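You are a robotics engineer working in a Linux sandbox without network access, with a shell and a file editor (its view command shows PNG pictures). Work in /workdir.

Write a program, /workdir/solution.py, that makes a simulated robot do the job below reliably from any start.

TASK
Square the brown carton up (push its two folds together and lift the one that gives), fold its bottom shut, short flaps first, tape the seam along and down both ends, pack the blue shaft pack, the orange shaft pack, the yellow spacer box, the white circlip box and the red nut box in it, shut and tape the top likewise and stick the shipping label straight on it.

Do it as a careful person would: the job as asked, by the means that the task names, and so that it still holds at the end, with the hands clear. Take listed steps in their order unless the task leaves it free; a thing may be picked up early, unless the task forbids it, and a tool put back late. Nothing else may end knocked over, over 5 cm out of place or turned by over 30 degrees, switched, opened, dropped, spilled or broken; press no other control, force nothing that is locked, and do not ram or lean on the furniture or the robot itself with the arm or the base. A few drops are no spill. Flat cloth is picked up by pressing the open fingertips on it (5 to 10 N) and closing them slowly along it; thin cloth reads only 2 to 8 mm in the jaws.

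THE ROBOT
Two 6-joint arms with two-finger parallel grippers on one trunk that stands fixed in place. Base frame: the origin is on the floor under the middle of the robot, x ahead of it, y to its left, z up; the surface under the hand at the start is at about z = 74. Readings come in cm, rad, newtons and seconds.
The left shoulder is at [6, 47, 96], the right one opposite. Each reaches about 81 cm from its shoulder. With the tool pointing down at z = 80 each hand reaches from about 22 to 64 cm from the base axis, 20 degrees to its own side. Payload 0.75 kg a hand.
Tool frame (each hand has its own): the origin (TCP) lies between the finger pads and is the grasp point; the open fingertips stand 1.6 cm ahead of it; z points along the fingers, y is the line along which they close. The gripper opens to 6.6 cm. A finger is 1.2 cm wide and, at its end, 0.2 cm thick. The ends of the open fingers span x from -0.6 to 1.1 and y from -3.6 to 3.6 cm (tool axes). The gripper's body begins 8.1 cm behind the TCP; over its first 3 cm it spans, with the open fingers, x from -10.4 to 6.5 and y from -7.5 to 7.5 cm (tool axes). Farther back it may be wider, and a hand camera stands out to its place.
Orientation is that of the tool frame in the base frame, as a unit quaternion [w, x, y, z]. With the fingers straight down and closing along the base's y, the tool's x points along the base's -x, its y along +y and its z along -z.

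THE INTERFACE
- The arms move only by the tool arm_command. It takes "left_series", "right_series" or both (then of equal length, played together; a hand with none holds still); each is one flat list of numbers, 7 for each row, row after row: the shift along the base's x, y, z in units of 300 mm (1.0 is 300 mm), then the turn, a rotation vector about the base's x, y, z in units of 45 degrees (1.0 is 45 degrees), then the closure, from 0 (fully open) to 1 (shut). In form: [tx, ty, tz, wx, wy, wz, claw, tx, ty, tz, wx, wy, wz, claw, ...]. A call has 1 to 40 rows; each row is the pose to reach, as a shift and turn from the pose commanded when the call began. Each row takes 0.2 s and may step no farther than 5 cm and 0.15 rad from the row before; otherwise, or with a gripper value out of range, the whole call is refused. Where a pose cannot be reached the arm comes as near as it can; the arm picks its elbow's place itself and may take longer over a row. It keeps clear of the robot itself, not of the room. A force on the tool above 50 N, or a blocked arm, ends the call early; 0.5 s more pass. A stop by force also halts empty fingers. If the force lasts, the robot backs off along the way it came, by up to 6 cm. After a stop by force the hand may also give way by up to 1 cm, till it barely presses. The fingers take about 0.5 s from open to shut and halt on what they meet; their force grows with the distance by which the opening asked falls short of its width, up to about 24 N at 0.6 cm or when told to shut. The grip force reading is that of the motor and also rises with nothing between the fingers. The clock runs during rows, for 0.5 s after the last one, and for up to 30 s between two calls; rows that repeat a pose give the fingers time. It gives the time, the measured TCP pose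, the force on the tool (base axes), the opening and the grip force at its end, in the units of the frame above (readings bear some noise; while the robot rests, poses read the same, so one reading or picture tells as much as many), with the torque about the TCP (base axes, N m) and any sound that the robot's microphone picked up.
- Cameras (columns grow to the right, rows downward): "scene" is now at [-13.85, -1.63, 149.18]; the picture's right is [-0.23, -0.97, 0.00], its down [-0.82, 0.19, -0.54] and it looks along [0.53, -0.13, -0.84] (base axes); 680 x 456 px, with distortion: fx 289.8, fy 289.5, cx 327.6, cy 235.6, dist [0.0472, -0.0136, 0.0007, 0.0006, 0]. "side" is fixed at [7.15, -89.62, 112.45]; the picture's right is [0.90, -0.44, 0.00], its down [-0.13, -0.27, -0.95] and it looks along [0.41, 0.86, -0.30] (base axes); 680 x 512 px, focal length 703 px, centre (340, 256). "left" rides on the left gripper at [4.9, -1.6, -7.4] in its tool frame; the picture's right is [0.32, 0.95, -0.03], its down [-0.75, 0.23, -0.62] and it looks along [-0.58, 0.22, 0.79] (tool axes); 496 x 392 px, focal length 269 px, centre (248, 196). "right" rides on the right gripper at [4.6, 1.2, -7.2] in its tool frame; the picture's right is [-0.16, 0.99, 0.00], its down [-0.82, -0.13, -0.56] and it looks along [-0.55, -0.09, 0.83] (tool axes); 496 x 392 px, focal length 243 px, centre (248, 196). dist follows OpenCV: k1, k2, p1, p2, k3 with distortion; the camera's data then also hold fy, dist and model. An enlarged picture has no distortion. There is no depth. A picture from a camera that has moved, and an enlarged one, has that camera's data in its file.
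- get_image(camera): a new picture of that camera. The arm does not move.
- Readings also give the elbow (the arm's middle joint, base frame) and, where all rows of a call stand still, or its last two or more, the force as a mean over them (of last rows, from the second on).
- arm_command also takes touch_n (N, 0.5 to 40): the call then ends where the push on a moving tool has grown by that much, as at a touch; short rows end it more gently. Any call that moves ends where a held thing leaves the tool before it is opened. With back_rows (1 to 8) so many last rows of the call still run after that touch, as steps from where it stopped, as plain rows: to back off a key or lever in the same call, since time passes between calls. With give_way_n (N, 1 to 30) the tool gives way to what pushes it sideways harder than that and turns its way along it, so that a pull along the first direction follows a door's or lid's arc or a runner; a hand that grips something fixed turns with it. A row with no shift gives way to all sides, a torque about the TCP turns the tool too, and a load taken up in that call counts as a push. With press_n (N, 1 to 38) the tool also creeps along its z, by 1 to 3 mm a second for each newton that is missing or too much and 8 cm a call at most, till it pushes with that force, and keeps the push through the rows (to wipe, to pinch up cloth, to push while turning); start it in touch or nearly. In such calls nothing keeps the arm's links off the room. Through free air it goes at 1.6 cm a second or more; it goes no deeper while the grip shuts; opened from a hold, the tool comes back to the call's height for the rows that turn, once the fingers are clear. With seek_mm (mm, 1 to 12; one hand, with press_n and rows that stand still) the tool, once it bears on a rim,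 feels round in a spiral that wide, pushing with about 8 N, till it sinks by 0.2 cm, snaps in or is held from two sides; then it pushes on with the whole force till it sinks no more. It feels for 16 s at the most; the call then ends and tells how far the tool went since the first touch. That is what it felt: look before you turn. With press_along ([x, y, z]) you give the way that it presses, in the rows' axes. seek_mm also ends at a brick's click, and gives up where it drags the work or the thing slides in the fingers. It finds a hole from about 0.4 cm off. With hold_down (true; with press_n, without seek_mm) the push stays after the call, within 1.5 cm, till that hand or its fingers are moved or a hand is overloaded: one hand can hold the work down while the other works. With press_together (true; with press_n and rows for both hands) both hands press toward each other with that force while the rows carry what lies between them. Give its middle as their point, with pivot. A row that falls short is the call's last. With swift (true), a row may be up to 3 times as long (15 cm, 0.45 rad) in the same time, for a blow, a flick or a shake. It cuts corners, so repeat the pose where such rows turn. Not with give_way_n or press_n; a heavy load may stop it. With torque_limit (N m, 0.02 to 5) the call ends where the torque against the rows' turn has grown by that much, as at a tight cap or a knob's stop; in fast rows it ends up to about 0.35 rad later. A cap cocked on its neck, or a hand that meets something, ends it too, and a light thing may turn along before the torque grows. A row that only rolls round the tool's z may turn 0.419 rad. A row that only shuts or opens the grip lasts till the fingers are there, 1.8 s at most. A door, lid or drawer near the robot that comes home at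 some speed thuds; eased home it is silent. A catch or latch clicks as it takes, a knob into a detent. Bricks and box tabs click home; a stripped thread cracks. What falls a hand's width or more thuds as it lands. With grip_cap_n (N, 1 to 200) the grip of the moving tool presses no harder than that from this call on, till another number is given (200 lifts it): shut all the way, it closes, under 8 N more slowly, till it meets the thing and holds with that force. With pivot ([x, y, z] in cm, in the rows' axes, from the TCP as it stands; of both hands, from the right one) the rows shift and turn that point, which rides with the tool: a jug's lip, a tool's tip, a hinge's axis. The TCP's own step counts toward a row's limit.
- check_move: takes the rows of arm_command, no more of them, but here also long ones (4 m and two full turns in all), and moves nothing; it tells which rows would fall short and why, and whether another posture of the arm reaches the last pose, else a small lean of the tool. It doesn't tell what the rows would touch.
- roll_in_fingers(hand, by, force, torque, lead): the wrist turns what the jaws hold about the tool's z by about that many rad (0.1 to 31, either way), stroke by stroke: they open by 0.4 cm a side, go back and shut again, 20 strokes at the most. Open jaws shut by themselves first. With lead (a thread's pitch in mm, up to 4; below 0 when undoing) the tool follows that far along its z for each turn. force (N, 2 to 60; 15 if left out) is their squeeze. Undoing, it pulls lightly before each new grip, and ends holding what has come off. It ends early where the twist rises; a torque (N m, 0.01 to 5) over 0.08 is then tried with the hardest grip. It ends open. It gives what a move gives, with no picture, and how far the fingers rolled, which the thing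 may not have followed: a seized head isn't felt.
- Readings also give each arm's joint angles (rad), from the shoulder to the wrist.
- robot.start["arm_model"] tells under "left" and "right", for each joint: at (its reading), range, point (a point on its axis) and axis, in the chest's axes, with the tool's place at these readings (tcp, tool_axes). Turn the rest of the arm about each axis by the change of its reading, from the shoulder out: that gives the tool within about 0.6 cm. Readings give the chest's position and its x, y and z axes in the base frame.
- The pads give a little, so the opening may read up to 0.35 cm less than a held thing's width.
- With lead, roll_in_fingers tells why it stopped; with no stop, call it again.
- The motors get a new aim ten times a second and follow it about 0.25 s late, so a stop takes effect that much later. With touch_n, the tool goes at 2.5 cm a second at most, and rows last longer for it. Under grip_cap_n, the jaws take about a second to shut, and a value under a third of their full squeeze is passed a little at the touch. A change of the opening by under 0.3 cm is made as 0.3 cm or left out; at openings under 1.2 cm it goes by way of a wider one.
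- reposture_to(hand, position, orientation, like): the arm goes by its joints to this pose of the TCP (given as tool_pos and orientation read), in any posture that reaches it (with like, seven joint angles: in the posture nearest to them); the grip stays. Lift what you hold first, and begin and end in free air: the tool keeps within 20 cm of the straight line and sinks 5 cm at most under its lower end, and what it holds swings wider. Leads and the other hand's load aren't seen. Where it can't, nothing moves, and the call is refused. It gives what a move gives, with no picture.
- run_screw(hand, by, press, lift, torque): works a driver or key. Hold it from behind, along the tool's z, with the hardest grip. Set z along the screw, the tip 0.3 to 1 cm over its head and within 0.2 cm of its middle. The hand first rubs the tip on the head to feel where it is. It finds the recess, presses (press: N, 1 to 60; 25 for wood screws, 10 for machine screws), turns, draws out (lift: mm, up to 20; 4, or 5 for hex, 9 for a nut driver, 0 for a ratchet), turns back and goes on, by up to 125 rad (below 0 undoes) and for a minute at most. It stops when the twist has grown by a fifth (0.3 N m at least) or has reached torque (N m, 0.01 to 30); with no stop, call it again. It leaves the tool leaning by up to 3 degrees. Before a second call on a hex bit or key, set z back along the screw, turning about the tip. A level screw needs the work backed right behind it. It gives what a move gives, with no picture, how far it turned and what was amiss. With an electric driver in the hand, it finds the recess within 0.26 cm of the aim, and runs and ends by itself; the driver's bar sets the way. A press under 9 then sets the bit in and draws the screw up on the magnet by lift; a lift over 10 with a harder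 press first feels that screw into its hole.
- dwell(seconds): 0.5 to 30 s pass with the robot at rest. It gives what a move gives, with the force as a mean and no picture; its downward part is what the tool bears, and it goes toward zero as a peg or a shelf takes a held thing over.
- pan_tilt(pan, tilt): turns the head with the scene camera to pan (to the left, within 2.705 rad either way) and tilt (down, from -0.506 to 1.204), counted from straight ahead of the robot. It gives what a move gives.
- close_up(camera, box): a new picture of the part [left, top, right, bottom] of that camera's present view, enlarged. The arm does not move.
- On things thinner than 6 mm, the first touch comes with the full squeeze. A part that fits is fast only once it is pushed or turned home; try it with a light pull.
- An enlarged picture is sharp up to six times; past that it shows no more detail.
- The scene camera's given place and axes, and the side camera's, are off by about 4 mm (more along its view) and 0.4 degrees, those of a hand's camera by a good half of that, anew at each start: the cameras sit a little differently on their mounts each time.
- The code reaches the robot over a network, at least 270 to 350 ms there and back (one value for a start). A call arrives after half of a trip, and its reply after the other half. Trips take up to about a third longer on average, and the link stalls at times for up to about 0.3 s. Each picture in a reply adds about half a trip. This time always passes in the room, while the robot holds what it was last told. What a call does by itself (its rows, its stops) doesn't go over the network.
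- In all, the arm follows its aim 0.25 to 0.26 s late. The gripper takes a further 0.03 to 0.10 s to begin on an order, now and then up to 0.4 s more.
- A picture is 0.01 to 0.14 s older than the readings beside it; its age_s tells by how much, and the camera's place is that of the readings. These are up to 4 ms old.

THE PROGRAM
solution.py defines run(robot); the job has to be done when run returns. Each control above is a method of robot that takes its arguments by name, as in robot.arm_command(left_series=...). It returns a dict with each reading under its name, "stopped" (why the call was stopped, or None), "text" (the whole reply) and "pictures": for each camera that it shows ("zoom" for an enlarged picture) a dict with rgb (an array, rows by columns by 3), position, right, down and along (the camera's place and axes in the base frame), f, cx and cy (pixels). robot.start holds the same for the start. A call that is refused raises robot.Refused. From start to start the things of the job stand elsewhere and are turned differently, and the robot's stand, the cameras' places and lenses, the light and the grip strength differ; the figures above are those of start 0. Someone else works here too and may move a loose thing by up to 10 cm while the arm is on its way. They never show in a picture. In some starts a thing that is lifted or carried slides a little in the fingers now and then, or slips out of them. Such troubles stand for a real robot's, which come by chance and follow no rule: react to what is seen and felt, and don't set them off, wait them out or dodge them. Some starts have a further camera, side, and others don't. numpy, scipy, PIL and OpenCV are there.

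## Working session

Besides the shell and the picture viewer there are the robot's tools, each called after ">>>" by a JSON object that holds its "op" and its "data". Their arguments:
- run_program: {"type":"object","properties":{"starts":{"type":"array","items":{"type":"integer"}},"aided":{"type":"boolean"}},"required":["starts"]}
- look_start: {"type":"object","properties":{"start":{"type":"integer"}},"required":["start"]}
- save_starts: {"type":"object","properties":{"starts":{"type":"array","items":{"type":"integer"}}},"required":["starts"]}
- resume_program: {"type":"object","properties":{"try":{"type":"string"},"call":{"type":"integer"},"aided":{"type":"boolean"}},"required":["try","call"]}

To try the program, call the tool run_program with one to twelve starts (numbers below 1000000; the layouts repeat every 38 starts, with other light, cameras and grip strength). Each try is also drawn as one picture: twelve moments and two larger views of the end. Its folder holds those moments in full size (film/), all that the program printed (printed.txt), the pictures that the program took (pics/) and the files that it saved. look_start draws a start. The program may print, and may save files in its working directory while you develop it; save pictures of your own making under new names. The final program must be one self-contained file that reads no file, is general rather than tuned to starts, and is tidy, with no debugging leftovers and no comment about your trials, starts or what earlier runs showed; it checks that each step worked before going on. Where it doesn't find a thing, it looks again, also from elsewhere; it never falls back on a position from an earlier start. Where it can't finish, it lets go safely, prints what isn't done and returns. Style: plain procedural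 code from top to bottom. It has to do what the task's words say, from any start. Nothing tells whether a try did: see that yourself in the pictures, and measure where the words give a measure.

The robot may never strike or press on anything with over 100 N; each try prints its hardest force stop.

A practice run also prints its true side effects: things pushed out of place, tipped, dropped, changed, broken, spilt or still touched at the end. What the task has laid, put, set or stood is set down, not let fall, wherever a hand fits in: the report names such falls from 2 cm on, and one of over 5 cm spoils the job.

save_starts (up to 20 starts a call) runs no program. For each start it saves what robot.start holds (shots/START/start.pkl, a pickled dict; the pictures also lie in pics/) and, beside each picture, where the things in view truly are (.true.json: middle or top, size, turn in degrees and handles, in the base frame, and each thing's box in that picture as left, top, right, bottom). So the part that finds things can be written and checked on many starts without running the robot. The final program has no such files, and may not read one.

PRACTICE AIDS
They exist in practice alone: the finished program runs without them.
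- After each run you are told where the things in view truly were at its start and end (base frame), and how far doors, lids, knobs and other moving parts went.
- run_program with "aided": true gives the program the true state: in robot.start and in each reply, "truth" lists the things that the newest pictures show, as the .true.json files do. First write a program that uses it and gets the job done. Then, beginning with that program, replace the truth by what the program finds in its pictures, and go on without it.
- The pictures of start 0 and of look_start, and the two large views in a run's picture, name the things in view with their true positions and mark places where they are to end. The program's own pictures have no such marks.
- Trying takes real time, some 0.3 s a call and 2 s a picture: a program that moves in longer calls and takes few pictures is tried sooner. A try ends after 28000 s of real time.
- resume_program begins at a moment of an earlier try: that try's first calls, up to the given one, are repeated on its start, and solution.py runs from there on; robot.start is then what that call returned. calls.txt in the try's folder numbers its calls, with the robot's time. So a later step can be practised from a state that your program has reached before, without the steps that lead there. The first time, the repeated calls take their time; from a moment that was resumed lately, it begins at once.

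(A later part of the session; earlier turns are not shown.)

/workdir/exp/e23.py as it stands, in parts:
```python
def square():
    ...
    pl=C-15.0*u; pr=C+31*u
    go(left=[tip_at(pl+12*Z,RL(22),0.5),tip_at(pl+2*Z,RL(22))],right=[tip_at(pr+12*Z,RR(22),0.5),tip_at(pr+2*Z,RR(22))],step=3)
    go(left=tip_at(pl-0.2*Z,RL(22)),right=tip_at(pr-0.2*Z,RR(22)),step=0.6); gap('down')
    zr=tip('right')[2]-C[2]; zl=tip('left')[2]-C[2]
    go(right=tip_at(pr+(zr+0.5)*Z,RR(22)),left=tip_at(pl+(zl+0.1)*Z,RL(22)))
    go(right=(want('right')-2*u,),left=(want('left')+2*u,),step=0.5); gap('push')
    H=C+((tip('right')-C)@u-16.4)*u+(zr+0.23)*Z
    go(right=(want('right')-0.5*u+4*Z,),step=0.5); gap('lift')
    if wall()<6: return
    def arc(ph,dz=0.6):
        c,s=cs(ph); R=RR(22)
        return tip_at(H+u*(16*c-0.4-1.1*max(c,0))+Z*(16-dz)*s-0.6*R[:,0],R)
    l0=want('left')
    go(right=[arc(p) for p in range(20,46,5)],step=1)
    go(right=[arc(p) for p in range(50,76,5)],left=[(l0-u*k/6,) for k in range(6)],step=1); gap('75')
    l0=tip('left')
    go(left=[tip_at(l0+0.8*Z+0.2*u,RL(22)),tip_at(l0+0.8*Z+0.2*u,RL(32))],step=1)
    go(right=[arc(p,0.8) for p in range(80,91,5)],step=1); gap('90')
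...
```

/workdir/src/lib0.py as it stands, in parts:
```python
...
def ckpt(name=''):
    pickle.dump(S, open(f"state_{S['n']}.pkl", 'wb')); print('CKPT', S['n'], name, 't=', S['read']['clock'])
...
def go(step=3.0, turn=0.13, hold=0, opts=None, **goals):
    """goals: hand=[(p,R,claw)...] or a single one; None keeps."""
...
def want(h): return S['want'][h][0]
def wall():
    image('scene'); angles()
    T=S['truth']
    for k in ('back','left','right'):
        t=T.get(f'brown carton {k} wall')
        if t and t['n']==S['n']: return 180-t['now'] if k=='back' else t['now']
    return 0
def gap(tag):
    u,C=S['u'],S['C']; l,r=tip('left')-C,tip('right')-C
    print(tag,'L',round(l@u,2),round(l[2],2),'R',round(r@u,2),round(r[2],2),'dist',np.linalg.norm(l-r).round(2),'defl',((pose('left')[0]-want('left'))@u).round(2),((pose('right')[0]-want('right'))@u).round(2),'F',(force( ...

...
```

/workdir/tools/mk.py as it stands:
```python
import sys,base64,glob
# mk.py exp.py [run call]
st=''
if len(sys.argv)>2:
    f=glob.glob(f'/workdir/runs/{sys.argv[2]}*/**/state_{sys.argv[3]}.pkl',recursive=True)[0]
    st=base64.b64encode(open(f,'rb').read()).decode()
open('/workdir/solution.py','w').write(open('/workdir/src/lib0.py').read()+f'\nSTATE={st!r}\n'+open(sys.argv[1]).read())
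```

>>> {"op": "run_program", "data": {"starts": [3,21], "aided": true}}

```text
start 3: the program ran to its end; ended at 17 s after 10 calls; force stops 0; side effects: ct carton right is still touched; ct carton back is still touched; ct carton left is still touched; picture: runs/027_start3/film.png
truly, at the start (base frame, cm): brown carton middle [44.3, -4.4, 75.3], turned -93.0 degrees; blue shaft pack middle [66.6, -18.9, 76.3], turned 105.0 degrees; brown carton inside top [39.9, -4.1, 83.4], turned -93.0 degrees; orange shaft pack middle [64.2, 7.1, 76.3], turned 109.0 degrees; yellow spacer box middle [43.3, 18.3, 76.8], turned 49.0 degrees; white circlip box middle [54.3, 20.8, 76.8], turned -101.0 degrees; red nut box middle [32.0, 27.3, 76.8], turned -105.0 degrees; shipping label middle [67.1, 27.7, 82.4], turned -81.0 degrees; brown carton front bottom flap middle [35.2, -3.9, 75.3], turned to 0.0 degrees (shut 90.0, open 0.0); brown carton left bottom flap middle [35.8, 1.6, 75.9], turned to 0.0 degrees (shut 90.0, open 0.0); brown carton back bottom flap middle [34.4, -19.9, 76.2], turned to 0.0 degrees (shut 90.0, open 0.0); brown carton left wall middle [44.6, 1.1, 75.9], turned to 2.0 degrees (shut 90.0, open 0.0); label feeder middle [69.6, 28.1, 78.6], turned -81.0 degrees; brown carton left top flap middle [53.3, 0.7, 75.9], turned to 0.0 degrees (shut 90.0, open 0.0); brown carton back wall middle [43.6, -20.3, 76.2], turned to 178.0 degrees (shut 90.0, open 0.0); brown carton right bottom flap middle [34.6, -25.4, 75.5], turned to -0.0 degrees (shut 90.0, open 0.0)
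truly, at the end (base frame, cm): brown carton middle [44.7, -4.1, 76.5], turned -93.0 degrees; blue shaft pack middle [66.6, -18.9, 76.3], turned 105.0 degrees; brown carton inside top [40.3, -3.1, 84.6], turned -93.0 degrees; orange shaft pack middle [64.2, 7.1, 76.3], turned 109.0 degrees; yellow spacer box middle [43.2, 18.6, 76.8], turned 48.0 degrees; white circlip box middle [54.3, 20.8, 76.8], turned -101.0 degrees; red nut box middle [32.0, 27.3, 76.8], turned -105.0 degrees; shipping label middle [67.1, 27.7, 82.4], turned -81.0 degrees; brown carton left wall middle [45.0, 1.5, 76.6], turned to 2.0 degrees (shut 90.0, open 0.0); brown carton right wall middle [43.5, -25.4, 78.6], turned to 2.0 degrees (shut 90.0, open 0.0); brown carton left top flap middle [53.7, 1.0, 76.6], turned to 0.0 degrees (shut 90.0, open 0.0); brown carton right top flap middle [52.2, -25.9, 78.6], turned to -0.0 degrees (shut 90.0, open 0.0); brown carton left bottom flap middle [36.3, 2.0, 76.6], turned to 0.0 degrees (shut 90.0, open 0.0); brown carton right bottom flap middle [34.7, -24.9, 78.6], turned to -0.0 degrees (shut 90.0, open 0.0); brown carton back wall middle [43.8, -19.9, 78.8], turned to 178.0 degrees (shut 90.0, open 0.0); red tape gun middle [53.4, -48.7, 77.8], turned 55.0 degrees
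truly, parts that move: brown carton front bottom flap turns from 90 (shut) to 0 (open) degrees: 0 at the start, 0 to 0 on the way, 0 at the end; brown carton left bottom flap turns from 90 (shut) to 0 (open) degrees: 0 at the start, 0 to 0 on the way, 0 at the end; brown carton back bottom flap turns from 90 (shut) to 0 (open) degrees: 0 at the start, 0 to 0 on the way, 0 at the end; brown carton left wall turns from 90 (shut) to 0 (open) degrees: 2 at the start, 2 to 2 on the way, 2 at the end; brown carton left top flap turns from 90 (shut) to 0 (open) degrees: 0 at the start, 0 to 0 on the way, 0 at the end; brown carton back wall turns from 90 (shut) to 0 (open) degrees: 178 at the start, 178 to 178 on the way, 178 at the end; brown carton right bottom flap turns from 90 (shut) to 0 (open) degrees: -0 at the start, -0 to -0 on the way, -0 at the end; brown carton right wall turns from 90 (shut) to 0 (open) degrees: 2 at the start, 2 to 2 on the way, 2 at the end

start 21: the program ran to its end; ended at 18 s after 10 calls; force stops 0; side effects: ct carton is still touched; ct carton right is still touched; ct carton back is still touched; ct carton left is still touched; picture: runs/027_start21/film.png
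truly, at the start (base frame, cm): brown carton middle [48.3, -5.8, 73.6], turned -93.0 degrees; blue shaft pack middle [67.6, 14.1, 74.7], turned -85.0 degrees; brown carton inside top [43.9, -5.6, 81.8], turned -93.0 degrees; orange shaft pack middle [69.9, -18.0, 74.7], turned -90.0 degrees; yellow spacer box middle [33.0, 18.1, 75.1], turned -167.0 degrees; white circlip box middle [37.0, 27.0, 75.1], turned -19.0 degrees; red nut box middle [37.2, 37.3, 75.1], turned 32.0 degrees; shipping label middle [50.6, 33.3, 80.8], turned -114.0 degrees; brown carton front bottom flap middle [39.2, -5.3, 73.6], turned to 0.0 degrees (shut 90.0, open 0.0); brown carton back bottom flap middle [38.5, -21.3, 74.6], turned to 0.0 degrees (shut 90.0, open 0.0); brown carton left bottom flap middle [39.9, 0.1, 74.3], turned to 0.0 degrees (shut 90.0, open 0.0); label feeder middle [53.0, 32.2, 77.0], turned -114.0 degrees; brown carton back wall middle [47.6, -21.7, 74.6], turned to 178.0 degrees (shut 90.0, open 0.0); brown carton left wall middle [48.6, -0.3, 74.3], turned to 2.0 degrees (shut 90.0, open 0.0); brown carton front top flap middle [57.5, -6.2, 73.6], turned to 0.0 degrees (shut 90.0, open 0.0); brown carton back top flap middle [56.7, -22.2, 74.6], turned to 0.0 degrees (shut 90.0, open 0.0)
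truly, at the end (base frame, cm): brown carton middle [48.7, -5.5, 74.8], turned -94.0 degrees; blue shaft pack middle [67.6, 14.1, 74.7], turned -85.0 degrees; brown carton inside top [44.4, -4.5, 83.0], turned -94.0 degrees; orange shaft pack middle [69.9, -18.0, 74.7], turned -90.0 degrees; yellow spacer box middle [33.0, 18.1, 75.1], turned -167.0 degrees; white circlip box middle [37.0, 27.0, 75.1], turned -19.0 degrees; red nut box middle [37.2, 37.3, 75.1], turned 32.0 degrees; shipping label middle [50.6, 33.3, 80.8], turned -114.0 degrees; brown carton left wall middle [49.1, 0.1, 75.1], turned to 2.6 degrees (shut 90.0, open 0.0); brown carton right wall middle [47.4, -26.8, 77.0], turned to 2.6 degrees (shut 90.0, open 0.0); brown carton left bottom flap middle [40.4, 0.6, 75.1], turned to 0.0 degrees (shut 90.0, open 0.0); brown carton right top flap middle [56.1, -27.4, 76.9], turned to -0.0 degrees (shut 90.0, open 0.0); brown carton left top flap middle [57.8, -0.5, 75.0], turned to 0.0 degrees (shut 90.0, open 0.0); brown carton right bottom flap middle [38.6, -26.3, 77.0], turned to -0.0 degrees (shut 90.0, open 0.0); brown carton back wall middle [47.7, -21.3, 77.2], turned to 177.4 degrees (shut 90.0, open 0.0); red tape gun middle [59.8, -44.1, 76.2], turned 8.0 degrees
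truly, parts that move: brown carton front bottom flap turns from 90 (shut) to 0 (open) degrees: 0 at the start, 0 to 0 on the way, 0 at the end; brown carton back bottom flap turns from 90 (shut) to 0 (open) degrees: 0 at the start, 0 to 0 on the way, 0 at the end; brown carton left bottom flap turns from 90 (shut) to 0 (open) degrees: 0 at the start, 0 to 0 on the way, 0 at the end; brown carton back wall turns from 90 (shut) to 0 (open) degrees: 178 at the start, 177.4 to 178 on the way, 177.4 at the end; brown carton left wall turns from 90 (shut) to 0 (open) degrees: 2 at the start, 2 to 2.6 on the way, 2.6 at the end; brown carton front top flap turns from 90 (shut) to 0 (open) degrees: 0 at the start, 0 to 0 on the way, 0 at the end; brown carton back top flap turns from 90 (shut) to 0 (open) degrees: 0 at the start, 0 to 0 on the way, 0 at the end; brown carton left top flap turns from 90 (shut) to 0 (open) degrees: 0 at the start, 0 to 0 on the way, 0 at the end
```

```bash
cd /workdir && cat runs/027*/log.txt | sed "s/'[a-z]*[BT]': -\?0\.[0-9],\? \?//g"
```

```text
down L -15.04 0.25 R 31.07 -0.13 dist 46.11 defl -0.04 0.07 F -16.3 16.9 1.3 8.8
push L -14.46 0.36 R 29.91 0.43 dist 44.37 defl -1.43 0.9 F -23.4 14.7 9.6 3.5
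lift L -14.46 0.36 R 29.64 4.21 dist 44.27 defl -1.43 1.12 F -22.7 13.8 8.1 -6.3
10  carton [48.7, -5.5, 74.8] -94.0 5  {'backwall': 177.4, 'leftwall': 2.6}
down L -14.75 0.4 R 31.1 -0.15 dist 45.86 defl 0.23 0.11 F -2.3 10.3 2.5 9.6
push L -13.89 0.26 R 29.77 0.48 dist 43.67 defl -0.87 0.77 F -14.9 5.4 10.1 6.4
lift L -13.99 0.26 R 29.51 4.24 dist 43.68 defl -0.97 1.0 F -15.0 6.8 9.8 -5.7
10  carton [44.7, -4.1, 76.5] -93.0 5  {'backwall': 178.0, 'leftwall': 2.0, 'rightwall': 2.0}
```

```bash
cd /workdir && python3 - <<'EOF'
s=open('exp/e23.py').read()
s=s.replace("""    if wall()<6: return
""","""    l0,r0=want('left'),want('right'); ckpt()
    for k in range(1,6):
        if wall()>8: break
        go(right=(r0-0.7*k*u,),left=(l0+0.5*k*u,),step=0.5); gap('push')
    else: return
    go(right=(r0,),left=(l0,),step=0.5)
""")
open('exp/e23.py','w').write(s)
EOF
python3 tools/mk.py exp/e23.py
```

```text
(no output)
```

>>> {"op": "run_program", "data": {"starts": [3,21], "aided": true}}

```text
start 3: the program ran to its end; ended at 74 s after 39 calls; force stops 0; side effects: none; picture: runs/028_start3/film.png
truly, at the start (base frame, cm): brown carton middle [44.3, -4.4, 75.3], turned -93.0 degrees; blue shaft pack middle [66.6, -18.9, 76.3], turned 105.0 degrees; brown carton inside top [39.9, -4.1, 83.4], turned -93.0 degrees; orange shaft pack middle [64.2, 7.1, 76.3], turned 109.0 degrees; yellow spacer box middle [43.3, 18.3, 76.8], turned 49.0 degrees; white circlip box middle [54.3, 20.8, 76.8], turned -101.0 degrees; red nut box middle [32.0, 27.3, 76.8], turned -105.0 degrees; shipping label middle [67.1, 27.7, 82.4], turned -81.0 degrees; brown carton front bottom flap middle [35.2, -3.9, 75.3], turned to 0.0 degrees (shut 90.0, open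 0.0); brown carton left bottom flap middle [35.8, 1.6, 75.9], turned to 0.0 degrees (shut 90.0, open 0.0); brown carton back bottom flap middle [34.4, -19.9, 76.2], turned to 0.0 degrees (shut 90.0, open 0.0); brown carton left wall middle [44.6, 1.1, 75.9], turned to 2.0 degrees (shut 90.0, open 0.0); label feeder middle [69.6, 28.1, 78.6], turned -81.0 degrees; brown carton left top flap middle [53.3, 0.7, 75.9], turned to 0.0 degrees (shut 90.0, open 0.0); brown carton back wall middle [43.6, -20.3, 76.2], turned to 178.0 degrees (shut 90.0, open 0.0); brown carton right bottom flap middle [34.6, -25.4, 75.5], turned to -0.0 degrees (shut 90.0, open 0.0)
truly, at the end (base frame, cm): brown carton middle [39.2, -8.7, 88.5], turned -34.0 degrees; blue shaft pack middle [66.6, -18.9, 76.3], turned 105.0 degrees; brown carton inside top [43.3, -2.3, 93.9], turned -34.0 degrees; orange shaft pack middle [64.2, 7.1, 76.3], turned 109.0 degrees; yellow spacer box middle [43.2, 18.9, 76.8], turned 47.0 degrees; white circlip box middle [54.3, 20.8, 76.8], turned -101.0 degrees; red nut box middle [32.0, 27.3, 76.8], turned -105.0 degrees; shipping label middle [67.1, 27.7, 82.4], turned -81.0 degrees; brown carton left wall middle [34.9, 3.3, 89.0], turned to 64.8 degrees (shut 90.0, open 0.0); brown carton left bottom flap middle [34.1, 2.6, 97.7], turned to 0.0 degrees (shut 90.0, open 0.0); brown carton front bottom flap middle [38.4, -9.4, 97.6], turned to -0.0 degrees (shut 90.0, open 0.0); brown carton left top flap middle [35.7, 3.9, 80.3], turned to -0.0 degrees (shut 90.0, open 0.0); brown carton back wall middle [53.1, -0.3, 90.4], turned to 115.2 degrees (shut 90.0, open 0.0); brown carton back bottom flap middle [52.3, -1.0, 99.4], turned to 0.0 degrees (shut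 90.0, open 0.0); brown carton front top flap middle [40.0, -7.9, 79.5], turned to 1.5 degrees (shut 90.0, open 0.0); brown carton right bottom flap middle [56.5, -12.9, 98.5], turned to 1.0 degrees (shut 90.0, open 0.0)
truly, parts that move: brown carton front bottom flap turns from 90 (shut) to 0 (open) degrees: 0 at the start, 0 to 0 on the way, -0 at the end; brown carton left bottom flap turns from 90 (shut) to 0 (open) degrees: 0 at the start, 0 to 0 on the way, 0 at the end; brown carton back bottom flap turns from 90 (shut) to 0 (open) degrees: 0 at the start, 0 to 0 on the way, 0 at the end; brown carton left wall turns from 90 (shut) to 0 (open) degrees: 2 at the start, 2 to 91 on the way, 64.8 at the end; brown carton left top flap turns from 90 (shut) to 0 (open) degrees: 0 at the start, 0 to 0 on the way, -0 at the end; brown carton back wall turns from 90 (shut) to 0 (open) degrees: 178 at the start, 45.8 to 178 on the way, 115.2 at the end; brown carton right bottom flap turns from 90 (shut) to 0 (open) degrees: -0 at the start, -0 to 1 on the way, 1 at the end; brown carton right wall turns from 90 (shut) to 0 (open) degrees: 2 at the start, 2 to 134.2 on the way, 59.5 at the end

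start 21: the program ran to its end; ended at 26 s after 19 calls; force stops 0; side effects: ct carton left is still touched; picture: runs/028_start21/film.png
truly, at the start (base frame, cm): brown carton middle [48.3, -5.8, 73.6], turned -93.0 degrees; blue shaft pack middle [67.6, 14.1, 74.7], turned -85.0 degrees; brown carton inside top [43.9, -5.6, 81.8], turned -93.0 degrees; orange shaft pack middle [69.9, -18.0, 74.7], turned -90.0 degrees; yellow spacer box middle [33.0, 18.1, 75.1], turned -167.0 degrees; white circlip box middle [37.0, 27.0, 75.1], turned -19.0 degrees; red nut box middle [37.2, 37.3, 75.1], turned 32.0 degrees; shipping label middle [50.6, 33.3, 80.8], turned -114.0 degrees; brown carton front bottom flap middle [39.2, -5.3, 73.6], turned to 0.0 degrees (shut 90.0, open 0.0); brown carton back bottom flap middle [38.5, -21.3, 74.6], turned to 0.0 degrees (shut 90.0, open 0.0); brown carton left bottom flap middle [39.9, 0.1, 74.3], turned to 0.0 degrees (shut 90.0, open 0.0); label feeder middle [53.0, 32.2, 77.0], turned -114.0 degrees; brown carton back wall middle [47.6, -21.7, 74.6], turned to 178.0 degrees (shut 90.0, open 0.0); brown carton left wall middle [48.6, -0.3, 74.3], turned to 2.0 degrees (shut 90.0, open 0.0); brown carton front top flap middle [57.5, -6.2, 73.6], turned to 0.0 degrees (shut 90.0, open 0.0); brown carton back top flap middle [56.7, -22.2, 74.6], turned to 0.0 degrees (shut 90.0, open 0.0)
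truly, at the end (base frame, cm): brown carton middle [48.3, -8.7, 73.6], turned -93.0 degrees; blue shaft pack middle [67.6, 14.1, 74.7], turned -85.0 degrees; brown carton inside top [43.9, -8.5, 81.8], turned -93.0 degrees; orange shaft pack middle [69.9, -18.0, 74.7], turned -90.0 degrees; yellow spacer box middle [33.0, 18.1, 75.1], turned -167.0 degrees; white circlip box middle [37.0, 27.0, 75.1], turned -19.0 degrees; red nut box middle [37.2, 37.3, 75.1], turned 32.0 degrees; shipping label middle [50.6, 33.3, 80.8], turned -114.0 degrees; brown carton back wall middle [47.5, -24.7, 74.6], turned to 178.0 degrees (shut 90.0, open 0.0); brown carton left wall middle [48.6, -3.2, 74.3], turned to 2.0 degrees (shut 90.0, open 0.0); brown carton back top flap middle [56.6, -25.2, 74.6], turned to 0.0 degrees (shut 90.0, open 0.0); brown carton back bottom flap middle [38.4, -24.2, 74.6], turned to 0.0 degrees (shut 90.0, open 0.0); brown carton left top flap middle [57.4, -3.7, 74.3], turned to 0.0 degrees (shut 90.0, open 0.0); brown carton left bottom flap middle [39.9, -2.8, 74.3], turned to 0.0 degrees (shut 90.0, open 0.0); brown carton front top flap middle [57.5, -9.2, 73.6], turned to 0.0 degrees (shut 90.0, open 0.0); brown carton front bottom flap middle [39.2, -8.2, 73.6], turned to 0.0 degrees (shut 90.0, open 0.0)
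truly, parts that move: brown carton front bottom flap turns from 90 (shut) to 0 (open) degrees: 0 at the start, 0 to 0 on the way, 0 at the end; brown carton back bottom flap turns from 90 (shut) to 0 (open) degrees: 0 at the start, 0 to 0 on the way, 0 at the end; brown carton left bottom flap turns from 90 (shut) to 0 (open) degrees: 0 at the start, 0 to 0 on the way, 0 at the end; brown carton back wall turns from 90 (shut) to 0 (open) degrees: 178 at the start, 178 to 178 on the way, 178 at the end; brown carton left wall turns from 90 (shut) to 0 (open) degrees: 2 at the start, 2 to 2 on the way, 2 at the end; brown carton front top flap turns from 90 (shut) to 0 (open) degrees: 0 at the start, 0 to 0 on the way, 0 at the end; brown carton back top flap turns from 90 (shut) to 0 (open) degrees: 0 at the start, 0 to 0 on the way, 0 at the end; brown carton left top flap turns from 90 (shut) to 0 (open) degrees: 0 at the start, 0 to 0 on the way, 0 at the end
```

```bash
cd /workdir && cat runs/028*/log.txt | sed "s/'[a-z]*[BT]': -\?0\.[0-9],\? \?//g"
```

```text
down L -14.96 0.33 R 31.1 -0.13 dist 46.06 defl 0.04 0.1 F -17.6 17.8 1.1 7.5
push L -14.5 0.37 R 29.85 0.5 dist 44.35 defl -1.48 0.84 F -23.3 13.7 9.2 4.4
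lift L -13.78 0.38 R 28.63 4.37 dist 42.6 defl -0.77 0.12 F -12.0 7.6 -0.0 -7.0
CKPT 9  t= 16.2
10  carton [48.6, -6.3, 73.6] -93.0 0  {'backwall': 178.0, 'leftwall': 2.0}
push L -13.05 0.34 R 27.89 4.38 dist 41.14 defl -0.54 0.08 F -12.7 6.2 1.2 -2.1
12  carton [48.4, -7.0, 73.6] -93.0 0  {'backwall': 178.0, 'leftwall': 2.0}
push L -12.88 0.37 R 27.25 4.39 dist 40.34 defl -0.86 0.15 F -9.8 5.6 2.5 3.2
14  carton [48.5, -7.2, 73.6] -93.0 0  {'backwall': 178.0, 'leftwall': 2.0}
push L -12.24 0.31 R 26.48 4.2 dist 38.91 defl -0.72 0.07 F -11.0 5.4 1.7 3.9
16  carton [48.4, -8.0, 73.6] -93.0 0  {'backwall': 178.0, 'leftwall': 2.0}
push L -11.67 0.4 R 25.81 4.23 dist 37.68 defl -0.66 0.1 F -14.8 7.7 2.3 2.3
18  carton [48.4, -8.4, 73.6] -93.0 0  {'backwall': 178.0, 'leftwall': 2.0}
push L -11.34 0.37 R 25.14 4.19 dist 36.68 defl -0.82 0.13 F -14.8 8.3 3.4 3.3
down L -14.68 0.4 R 31.09 -0.16 dist 45.78 defl 0.3 0.1 F -3.1 10.5 2.7 11.0
push L -13.91 0.26 R 29.77 0.48 dist 43.68 defl -0.88 0.76 F -14.0 5.9 10.1 8.2
lift L -13.97 0.21 R 29.51 4.24 dist 43.67 defl -0.95 1.0 F -14.5 6.6 9.8 -5.9
CKPT 9  t= 16.0
10  carton [44.8, -4.1, 76.5] -93.0 5  {'backwall': 178.0, 'leftwall': 2.0, 'rightwall': 2.0}
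push L -14.02 0.28 R 29.44 4.3 dist 43.64 defl -1.49 1.61 F -21.3 8.5 17.6 1.2
12  carton [45.2, -4.0, 76.5] -93.0 5  {'backwall': 178.0, 'leftwall': 2.0, 'rightwall': 2.0}
push L -14.09 0.21 R 29.29 3.99 dist 43.55 defl -2.05 2.15 F -24.4 9.4 20.6 3.2
14  carton [45.6, -4.0, 75.3] -93.0 0  {'backwall': 165.1, 'leftwall': 14.9, 'rightwall': 14.9}
75 L -14.38 0.23 R 17.63 15.47 dist 35.46 defl -0.54 0.25 F 4.2 -4.7 8.9 7.5
90 L -14.72 0.84 R 13.41 16.01 dist 31.95 defl -0.53 -0.1 F 0.7 -4.1 6.7 9.3
21  carton [45.1, -4.0, 75.3] -93.0 0  {'backwall': 88.7, 'rightwall': 91.3}
23  carton [45.0, -2.2, 75.5] -92.0 1  {'backwall': 45.8, 'rightwall': 134.2}
27  carton [44.8, -1.0, 75.3] -92.0 0  {'backwall': 105.7, 'leftwall': 74.3, 'rightwall': 74.3}
CKPT 27  t= 47.6
goj left [0.02 0.18 1.4  0.56 1.59 1.54] [ 0.25  0.19  2.11  1.99  1.14 -0.82]
goj right [0.39 0.13 1.5  0.35 1.35 1.96] [ 0.17  0.1   2.24  2.01  1.16 -0.86]
sq sq 0.38 contact -0.62
32  carton [45.0, -1.7, 75.3] -92.0 0  {'backwall': 90.1, 'leftwall': 89.9, 'rightwall': 89.9}
CKPT 33  t= 64.5
lift sq 1.15 contact -0.66
35  carton [37.4, -5.6, 83.5] -94.0 1  {'backwall': 90.1, 'leftwall': 89.9, 'rightwall': 89.9}
30 sq 1.46 contact -0.36
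37  carton [33.0, -5.3, 85.2] -93.0 29  {'backwall': 91.3, 'leftwall': 88.7, 'rightwall': 88.7}
60 sq 0.37 contact -1.19
39  carton [39.2, -8.7, 88.5] -34.0 84  {'backwall': 115.2, 'frontT': 1.5, 'leftwall': 64.8, 'rightB': 1.0}
```

```bash
cd /workdir && ls && cat src/lib0.py
```

```text
exp
pics
runs
shots
solution.py
src
start0
tools
v
import numpy as np, json, time, pickle, base64
import cv2, re
from scipy.spatial.transform import Rotation as Rot
np.set_printoptions(precision=2, suppress=True, linewidth=200)
HANDS = ("left", "right")
S = {}
G = {}
X, Y, Z = np.eye(3)
def unit(v):
    v = np.asarray(v, float); return v / np.linalg.norm(v)
def rot(axis, deg): return Rot.from_rotvec(unit(axis) * np.radians(deg)).as_matrix()
def rotvec(R): return Rot.from_matrix(R).as_rotvec()
def from_quat(q): return Rot.from_quat([q[1], q[2], q[3], q[0]]).as_matrix()
def to_quat(R):
    q = Rot.from_matrix(R).as_quat(); return [float(q[3]), float(q[0]), float(q[1]), float(q[2])]
def tool(z, x=None, y=None):
    z = unit(z)
    if x is None: x = unit(np.cross(y, z))
    else: x = unit(np.asarray(x, float) - z * (z @ x))
    return np.column_stack([x, np.cross(z, x), z])
DOWN = tool(-Z, x=-X)
def call(name, **kw):
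    r = getattr(G['robot'], name)(**kw)
    S['n'] += 1
    if 'left_tool_pos' in r: S['read'] = {k: v for k, v in r.items() if k not in ('pictures', 'truth')}
    for t in r.get('truth', []) or []: S['truth'][t['name']] = dict(t, n=S['n'])
    return r
def read_pose(h):
    r = S['read']; return np.array(r[h + '_tool_pos'], float), from_quat(r[h + '_orientation'])
def cal(h): return S.get('cal', {}).get(h, np.zeros(11))
def true_fk(h, q):
    c = cal(h); p, R = fk(h, q + c[:6]); B = Rot.from_rotvec([c[9], c[10], 0]).as_matrix()
    return shoulder(h) + B @ (p - shoulder(h)) + c[6:9], B @ R
def pose(h): return true_fk(h, joints(h))
def ik_all(h, p, R):
    c = cal(h); B = Rot.from_rotvec([c[9], c[10], 0]).as_matrix()
    return [(q - c[:6] + np.pi) % (2 * np.pi) - np.pi for q in ik_nominal(h, shoulder(h) + B.T @ (np.asarray(p) - c[6:9] - shoulder(h)), B.T @ R)]
def set_cal(**c):
    for h, v in c.items():
        q = ik_near(h, *S['want'][h], joints(h)); v = np.array(v, float); v[:6] = np.radians(v[:6]); v[9:] = np.radians(v[9:])
        S.setdefault('cal', {})[h] = v; S['want'][h] = true_fk(h, q)
def force(h): return np.array(S['read'][h + '_wrist_force'])
def width(h): return S['read'][h + '_width']
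def begin(robot):
    G['robot'] = robot
    if STATE:
        S.update(pickle.loads(base64.b64decode(STATE)))
        for t in robot.start.get('truth', []) or []: S['truth'][t['name']] = dict(t, n=S['n'])
        return
    r = robot.start
    S.update(n=0, truth={}, model=r['arm_model'], chest=np.array(r['chest position']))
    S['read'] = {k: v for k, v in r.items() if k not in ('pictures', 'truth')}
    for t in r.get('truth', []) or []: S['truth'][t['name']] = dict(t, n=0)
    S['cmd'] = {h: read_pose(h) for h in HANDS}
    S['claw'] = {h: 0.0 for h in HANDS}; S['way'] = {h: np.zeros(6) for h in HANDS}; S['trim'] = {h: np.zeros(6) for h in HANDS}
    for h in HANDS:
        p = pose(h)[0] + Z; call('reposture_to', hand=h, position=list(p), orientation=to_quat(DOWN)); S['cmd'][h] = (p, DOWN)
    S['want'] = dict(S['cmd'])
def ckpt(name=''):
    pickle.dump(S, open(f"state_{S['n']}.pkl", 'wb')); print('CKPT', S['n'], name, 't=', S['read']['clock'])
def interp(a, b, t):
    return a[0] + (b[0] - a[0]) * t, Rot.from_rotvec(rotvec(b[1] @ a[1].T) * t).as_matrix() @ a[1]
def lag(h, q, way):
    out = np.sin(q[1] + KINK)
    up = np.array([3.5, 31 + 15 * out, 15, 5, 6, 4]); down = np.array([-3.5, 1, -4, -5, -4, -6])
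    return ((up + down) / 2 + way * (down - up) / 2) / 1000 + S['trim'][h]
def play(paths, **kw):
    n = len(next(iter(paths.values())))
    rows = {}
    for h, path in paths.items():
        q = ik_near(h, *S['want'][h], joints(h)); way = S['way'][h]
        rows[h] = [(*S['cmd'][h], S['claw'][h], S['want'][h], way)]
        for k, (p, R, c) in enumerate(path):
            q1 = ik_near(h, p, R, q)
            if q1 is None or margin(q1) < 0.02: raise RuntimeError(f'unreachable {h} row {k}/{n} {p} {q1} from {q}')
            way = np.clip(way + (q1 - q) / 0.003, -1, 1); q = q1
            rows[h].append((*fk(h, q - lag(h, q, way)), c, (p, R), way))
    full = {h: [] for h in paths}
    for k in range(n):
        m = max(int(max(np.linalg.norm(r[k + 1][0] - r[k][0]) / 4.9, np.linalg.norm(rotvec(r[k + 1][1] @ r[k][1].T)) / 0.145)) + 1 for r in rows.values())
        for h, r in rows.items(): full[h] += [(*interp(r[k], r[k + 1], i / m), *r[k + 1][2:]) for i in range(1, m + 1)]
    n = len(next(iter(full.values()))); i = 0
    while i < n:
        m = 40
        for h, path in full.items():
            far = [k for k, row in enumerate(path[i:i + 40]) if np.linalg.norm(rotvec(row[1] @ S['cmd'][h][1].T)) > 2.9]
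            m = min([m] + far)
        args = {h + '_series': [float(v) for p, R, c, *_ in path[i:i + m] for v in (*((p - S['cmd'][h][0]) / 30), *(rotvec(R @ S['cmd'][h][1].T) / (np.pi / 4)), c)] for h, path in full.items()}
        r = call('arm_command', **args, **kw)
        extra = [l for l in r['text'].split('\n') if not l.startswith(('clock', 'left_', 'right_', 'chest', 'head', 'left joints', 'right joints', 'stops so far'))]
        if extra or r['stopped']: print('  !', S['n'], extra)
        for h, path in full.items():
            p, R, S['claw'][h], S['want'][h], S['way'][h] = path[i:i + m][-1]
            if r['stopped']:
                k = int((re.findall(r'in row (\d+)', r['stopped']) or [1])[0]) - 1; seg = [S['cmd'][h]] + path[i:i + m]; a, b = seg[k], seg[k + 1]; d = b[0] - a[0]
                t = (read_pose(h)[0] - a[0]) @ d / (d @ d) if d @ d > 1e-6 else 0
                p, R = (a[0] + d * t, interp(a, b, np.clip(t, 0, 1))[1]) if "row's line" in r['stopped'] else read_pose(h)
                S['claw'][h], S['want'][h], S['way'][h] = b[2], (pose(h)[0], b[3][1]), b[4]
            S['cmd'][h] = (p, R)
            qc = ik_near(h, *S['cmd'][h], joints(h))
            if qc is not None: builtins.print(json.dumps([S['n'], h, list(qc), list(joints(h)), list(force(h)) + S['read'][h + '_wrist_torque'], bool(r['stopped'] or kw), list(S['way'][h])]), file=_jl, flush=True)
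        if r['stopped'] and 'its limit' in r['stopped']: raise RuntimeError(r['stopped'])
        if 'out of reach' in r['text']: raise RuntimeError(r['text'][-300:])
        if r['stopped']: return r
        i += m
    return r
def go(step=3.0, turn=0.13, hold=0, opts=None, **goals):
    """goals: hand=[(p,R,claw)...] or a single one; None keeps."""
    goals = {h: g if isinstance(g, list) else [g] for h, g in goals.items()}
    cur = {h: (*S['want'][h], S['claw'][h]) for h in goals}
    paths = {h: [] for h in goals}
    for k in range(max(len(g) for g in goals.values())):
        nxt = {}
        for h, g in goals.items():
            w = (list(g[min(k, len(g) - 1)]) + [None, None])[:3]
            nxt[h] = tuple(cur[h][j] if w[j] is None else (np.asarray(w[j], float) if j < 2 else w[j]) for j in range(3))
        n = max(1, *[int(np.ceil(max(np.linalg.norm(nxt[h][0] - cur[h][0]) / step, np.linalg.norm(rotvec(nxt[h][1] @ cur[h][1].T)) / turn))) for h in goals])
        for h in goals:
            paths[h] += [(*interp(cur[h], nxt[h], i / n), cur[h][2] + (nxt[h][2] - cur[h][2]) * i / n) for i in range(1, n + 1)]
        cur = nxt
    for h in goals: paths[h] += [paths[h][-1]] * hold
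    return play(paths, **(opts or {}))
def show(tag='', hands=HANDS):
    for h in hands:
        p, R = pose(h); pc, Rc = S['want'][h]
        print(f"{S['n']} {tag} {h[0]} p={p} dp={p-pc} dR={np.degrees(rotvec(R@Rc.T)).round(1)} F={force(h)} T={np.array(S['read'][h+'_wrist_torque'])} w={width(h)} g={S['read'][h+'_finger_force']}")
def project(cam, p):
    d = np.asarray(p, float) - cam['position']
    x, y = (d @ cam['right']) / (d @ cam['along']), (d @ cam['down']) / (d @ cam['along'])
    if 'dist' in cam:
        k1, k2, p1, p2, k3 = cam['dist']; r2 = x * x + y * y; k = 1 + k1 * r2 + k2 * r2 ** 2 + k3 * r2 ** 3
        x, y = x * k + 2 * p1 * x * y + p2 * (r2 + 2 * x * x), y * k + p1 * (r2 + 2 * y * y) + 2 * p2 * x * y
    return np.stack([cam['cx'] + cam['f'] * x, cam['cy'] + cam.get('fy', cam['f']) * y], -1)
def image(c):
    p = call('get_image', camera=c)['pictures'][c]
    S.setdefault('cams', {})[c] = {k: v for k, v in p.items() if k != 'rgb'}
    return p
def zoom(c, p, half):
    if c not in S.get('cams', {}): image(c)
    cam = S['cams'][c]; u, v = project(cam, p); r = half * cam['f'] / ((np.asarray(p) - cam['position']) @ cam['along'])
    W, H = {'scene': (680, 456), 'side': (680, 512)}.get(c, (496, 392))
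    box = [int(max(0, u - r)), int(max(0, v - r * H / W)), int(min(W, u + r)), int(min(H, v + r * H / W))]
    return call('close_up', camera=c, box=box)['pictures']['zoom']
def angles(tag=''):
    T = S['truth']; c = T['brown carton']
    print(S['n'], tag, 'carton', c['centre'], c['yaw'], c['tilt'], '' if c['n'] == S['n'] else '(old)', {k[13:].replace(' flap', '').replace('bottom', 'B').replace('top', 'T').replace(' ', ''): t['now'] for k, t in sorted(T.items()) if 'now' in t and t['n'] == S['n']})
TIP = np.array([0.25, 0, 1.6])
def tip_at(p, R, claw=None): return (np.asarray(p, float) - R @ TIP, R, claw)
def tip(h):
    p, R = pose(h); return p + R @ TIP
import builtins, atexit
_log = open('log.txt', 'w'); _jl = open('joints.txt', 'w')
def print(*a):
    builtins.print(*a, file=_log); _log.flush()

def kin(h):
    m = S['model'][h]; k = [0, 1, 3, 4, 5, 6]
    return (np.array(m['at'])[k], np.array(m['range'])[k], np.array(m['point'])[k] + S['chest'], np.array(m['axis'])[k], np.array(m['tcp']) + S['chest'], np.array(m['tool_axes']).T)
def joints(h): return np.array(S['read'][h + '_joint angles'])[[0, 1, 3, 4, 5, 6]]
def thing(n):
    t = S['truth'][n]; print(S['n'], n, {k: v for k, v in t.items() if k not in ('name', 'size')})

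SIDE = {'left': -1.0, 'right': 1.0}
UPPER, FORE, WRIST, KINK = 30.59, 30.0, 19.97, 0.196
LIMITS = np.array([[-3.054, 3.054], [-1.815, 1.221], [0.035, 3.106], [-3.054, 3.054], [-1.832, 2.199], [-3.054, 3.054]])
def shoulder(h): return np.array([6.0, -47.0 * SIDE[h], 96.0])
def rz(a): return np.array([[np.cos(a), -np.sin(a), 0], [np.sin(a), np.cos(a), 0], [0, 0, 1]])
def ry(a): return np.array([[np.cos(a), 0, np.sin(a)], [0, 1, 0], [-np.sin(a), 0, np.cos(a)]])
def fk(h, q, links=False):
    s = SIDE[h]; A = rz(s * q[0]); B = A @ ry(q[1] + q[2])
    elbow = shoulder(h) + (A @ ry(q[1] + KINK))[:, 2] * UPPER
    wrist = elbow + B[:, 2] * FORE
    R = B @ rz(s * q[3]) @ ry(q[4]) @ rz(s * q[5])
    if links: return elbow, wrist, wrist + R[:, 2] * WRIST, R
    return wrist + R[:, 2] * WRIST, R
def ik_nominal(h, p, R):
    s = SIDE[h]; d = np.asarray(p) - R[:, 2] * WRIST - shoulder(h); L = np.linalg.norm(d)
    if L > UPPER + FORE - 0.05: return []
    az = np.arctan2(d[1], d[0]); lean = np.arctan2(np.hypot(d[0], d[1]), d[2])
    a = np.arccos((UPPER ** 2 + L * L - FORE ** 2) / (2 * UPPER * L)); b = np.arccos((FORE ** 2 + L * L - UPPER ** 2) / (2 * FORE * L))
    q2 = lean - a - KINK; q3 = lean + b - q2
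    M = (rz(az) @ ry(q2 + q3)).T @ R
    return [np.array([s * az, q2, q3, s * np.arctan2(f * M[1, 2], f * M[0, 2]), f * np.arccos(np.clip(M[2, 2], -1, 1)), s * np.arctan2(f * M[2, 1], -f * M[2, 0])]) for f in (1, -1)]
def margin(q): return min((q - LIMITS[:, 0]).min(), (LIMITS[:, 1] - q).min())
def ik_near(h, p, R, q0):
    sols = [q0 + (q - q0 + np.pi) % (2 * np.pi) - np.pi for q in ik_all(h, p, R)]
    return min(sols, key=lambda q: np.abs(q - q0).sum()) if sols else None
def goj(h, p, R, claw=None, flip=0, via=(), **kw):
    q0 = ik_near(h, *S['want'][h], joints(h)); q1 = ik_all(h, p, R)[flip]; print('goj', h, q0, q1)
    n = int(np.abs(q1 - q0).max() / 0.02) + 2
    way = []; last = S['want'][h]
    for i in range(1, n + 1):
        c = true_fk(h, q0 + (q1 - q0) * i / n)
        if i == n or np.linalg.norm(c[0] - last[0]) > 2 or np.linalg.norm(rotvec(c[1] @ last[1].T)) > 0.09: way.append((*c, claw)); last = c
    return go(**{h: way}, step=4, turn=0.145, **kw)
def fine(h, p, n=2):
    for i in range(n):
        go(**{h: (S['want'][h][0] + (np.asarray(p) - pose(h)[0]),)}, hold=1)

def cs(deg): return np.cos(np.radians(deg)), np.sin(np.radians(deg))
def lean(d, deg):
    c, s = cs(deg); return -Z * c + unit(d) * s

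def want(h): return S['want'][h][0]
def wall():
    image('scene'); angles()
    T=S['truth']
    for k in ('back','left','right'):
        t=T.get(f'brown carton {k} wall')
        if t and t['n']==S['n']: return 180-t['now'] if k=='back' else t['now']
    return 0
def gap(tag):
    u,C=S['u'],S['C']; l,r=tip('left')-C,tip('right')-C
    print(tag,'L',round(l@u,2),round(l[2],2),'R',round(r@u,2),round(r[2],2),'dist',np.linalg.norm(l-r).round(2),'defl',((pose('left')[0]-want('left'))@u).round(2),((pose('right')[0]-want('right'))@u).round(2),'F',(force('left')@u).round(1),force('left')[2],(force('right')@u).round(1),force('right')[2])

def best(h,p,R):
    q0=joints(h); s=ik_all(h,p,R)
    return max(range(2),key=lambda i: min(margin(s[i]),0.3)*10-abs(s[i][3])-abs(s[i][5])*0.5)
def move(h,g,flip=None):
    goj(h,*g,flip=best(h,g[0],g[1]) if flip is None else flip)
def cal20(): set_cal(left=[1.32,0.2,0.19,-4.29,0.58,1.42,0.26,-0.39,0.11,0.22,-0.23],right=[0.08,0.33,0.33,-0.54,-0.22,-0.5,0.02,0.09,0.23,0.31,-0.24])
```

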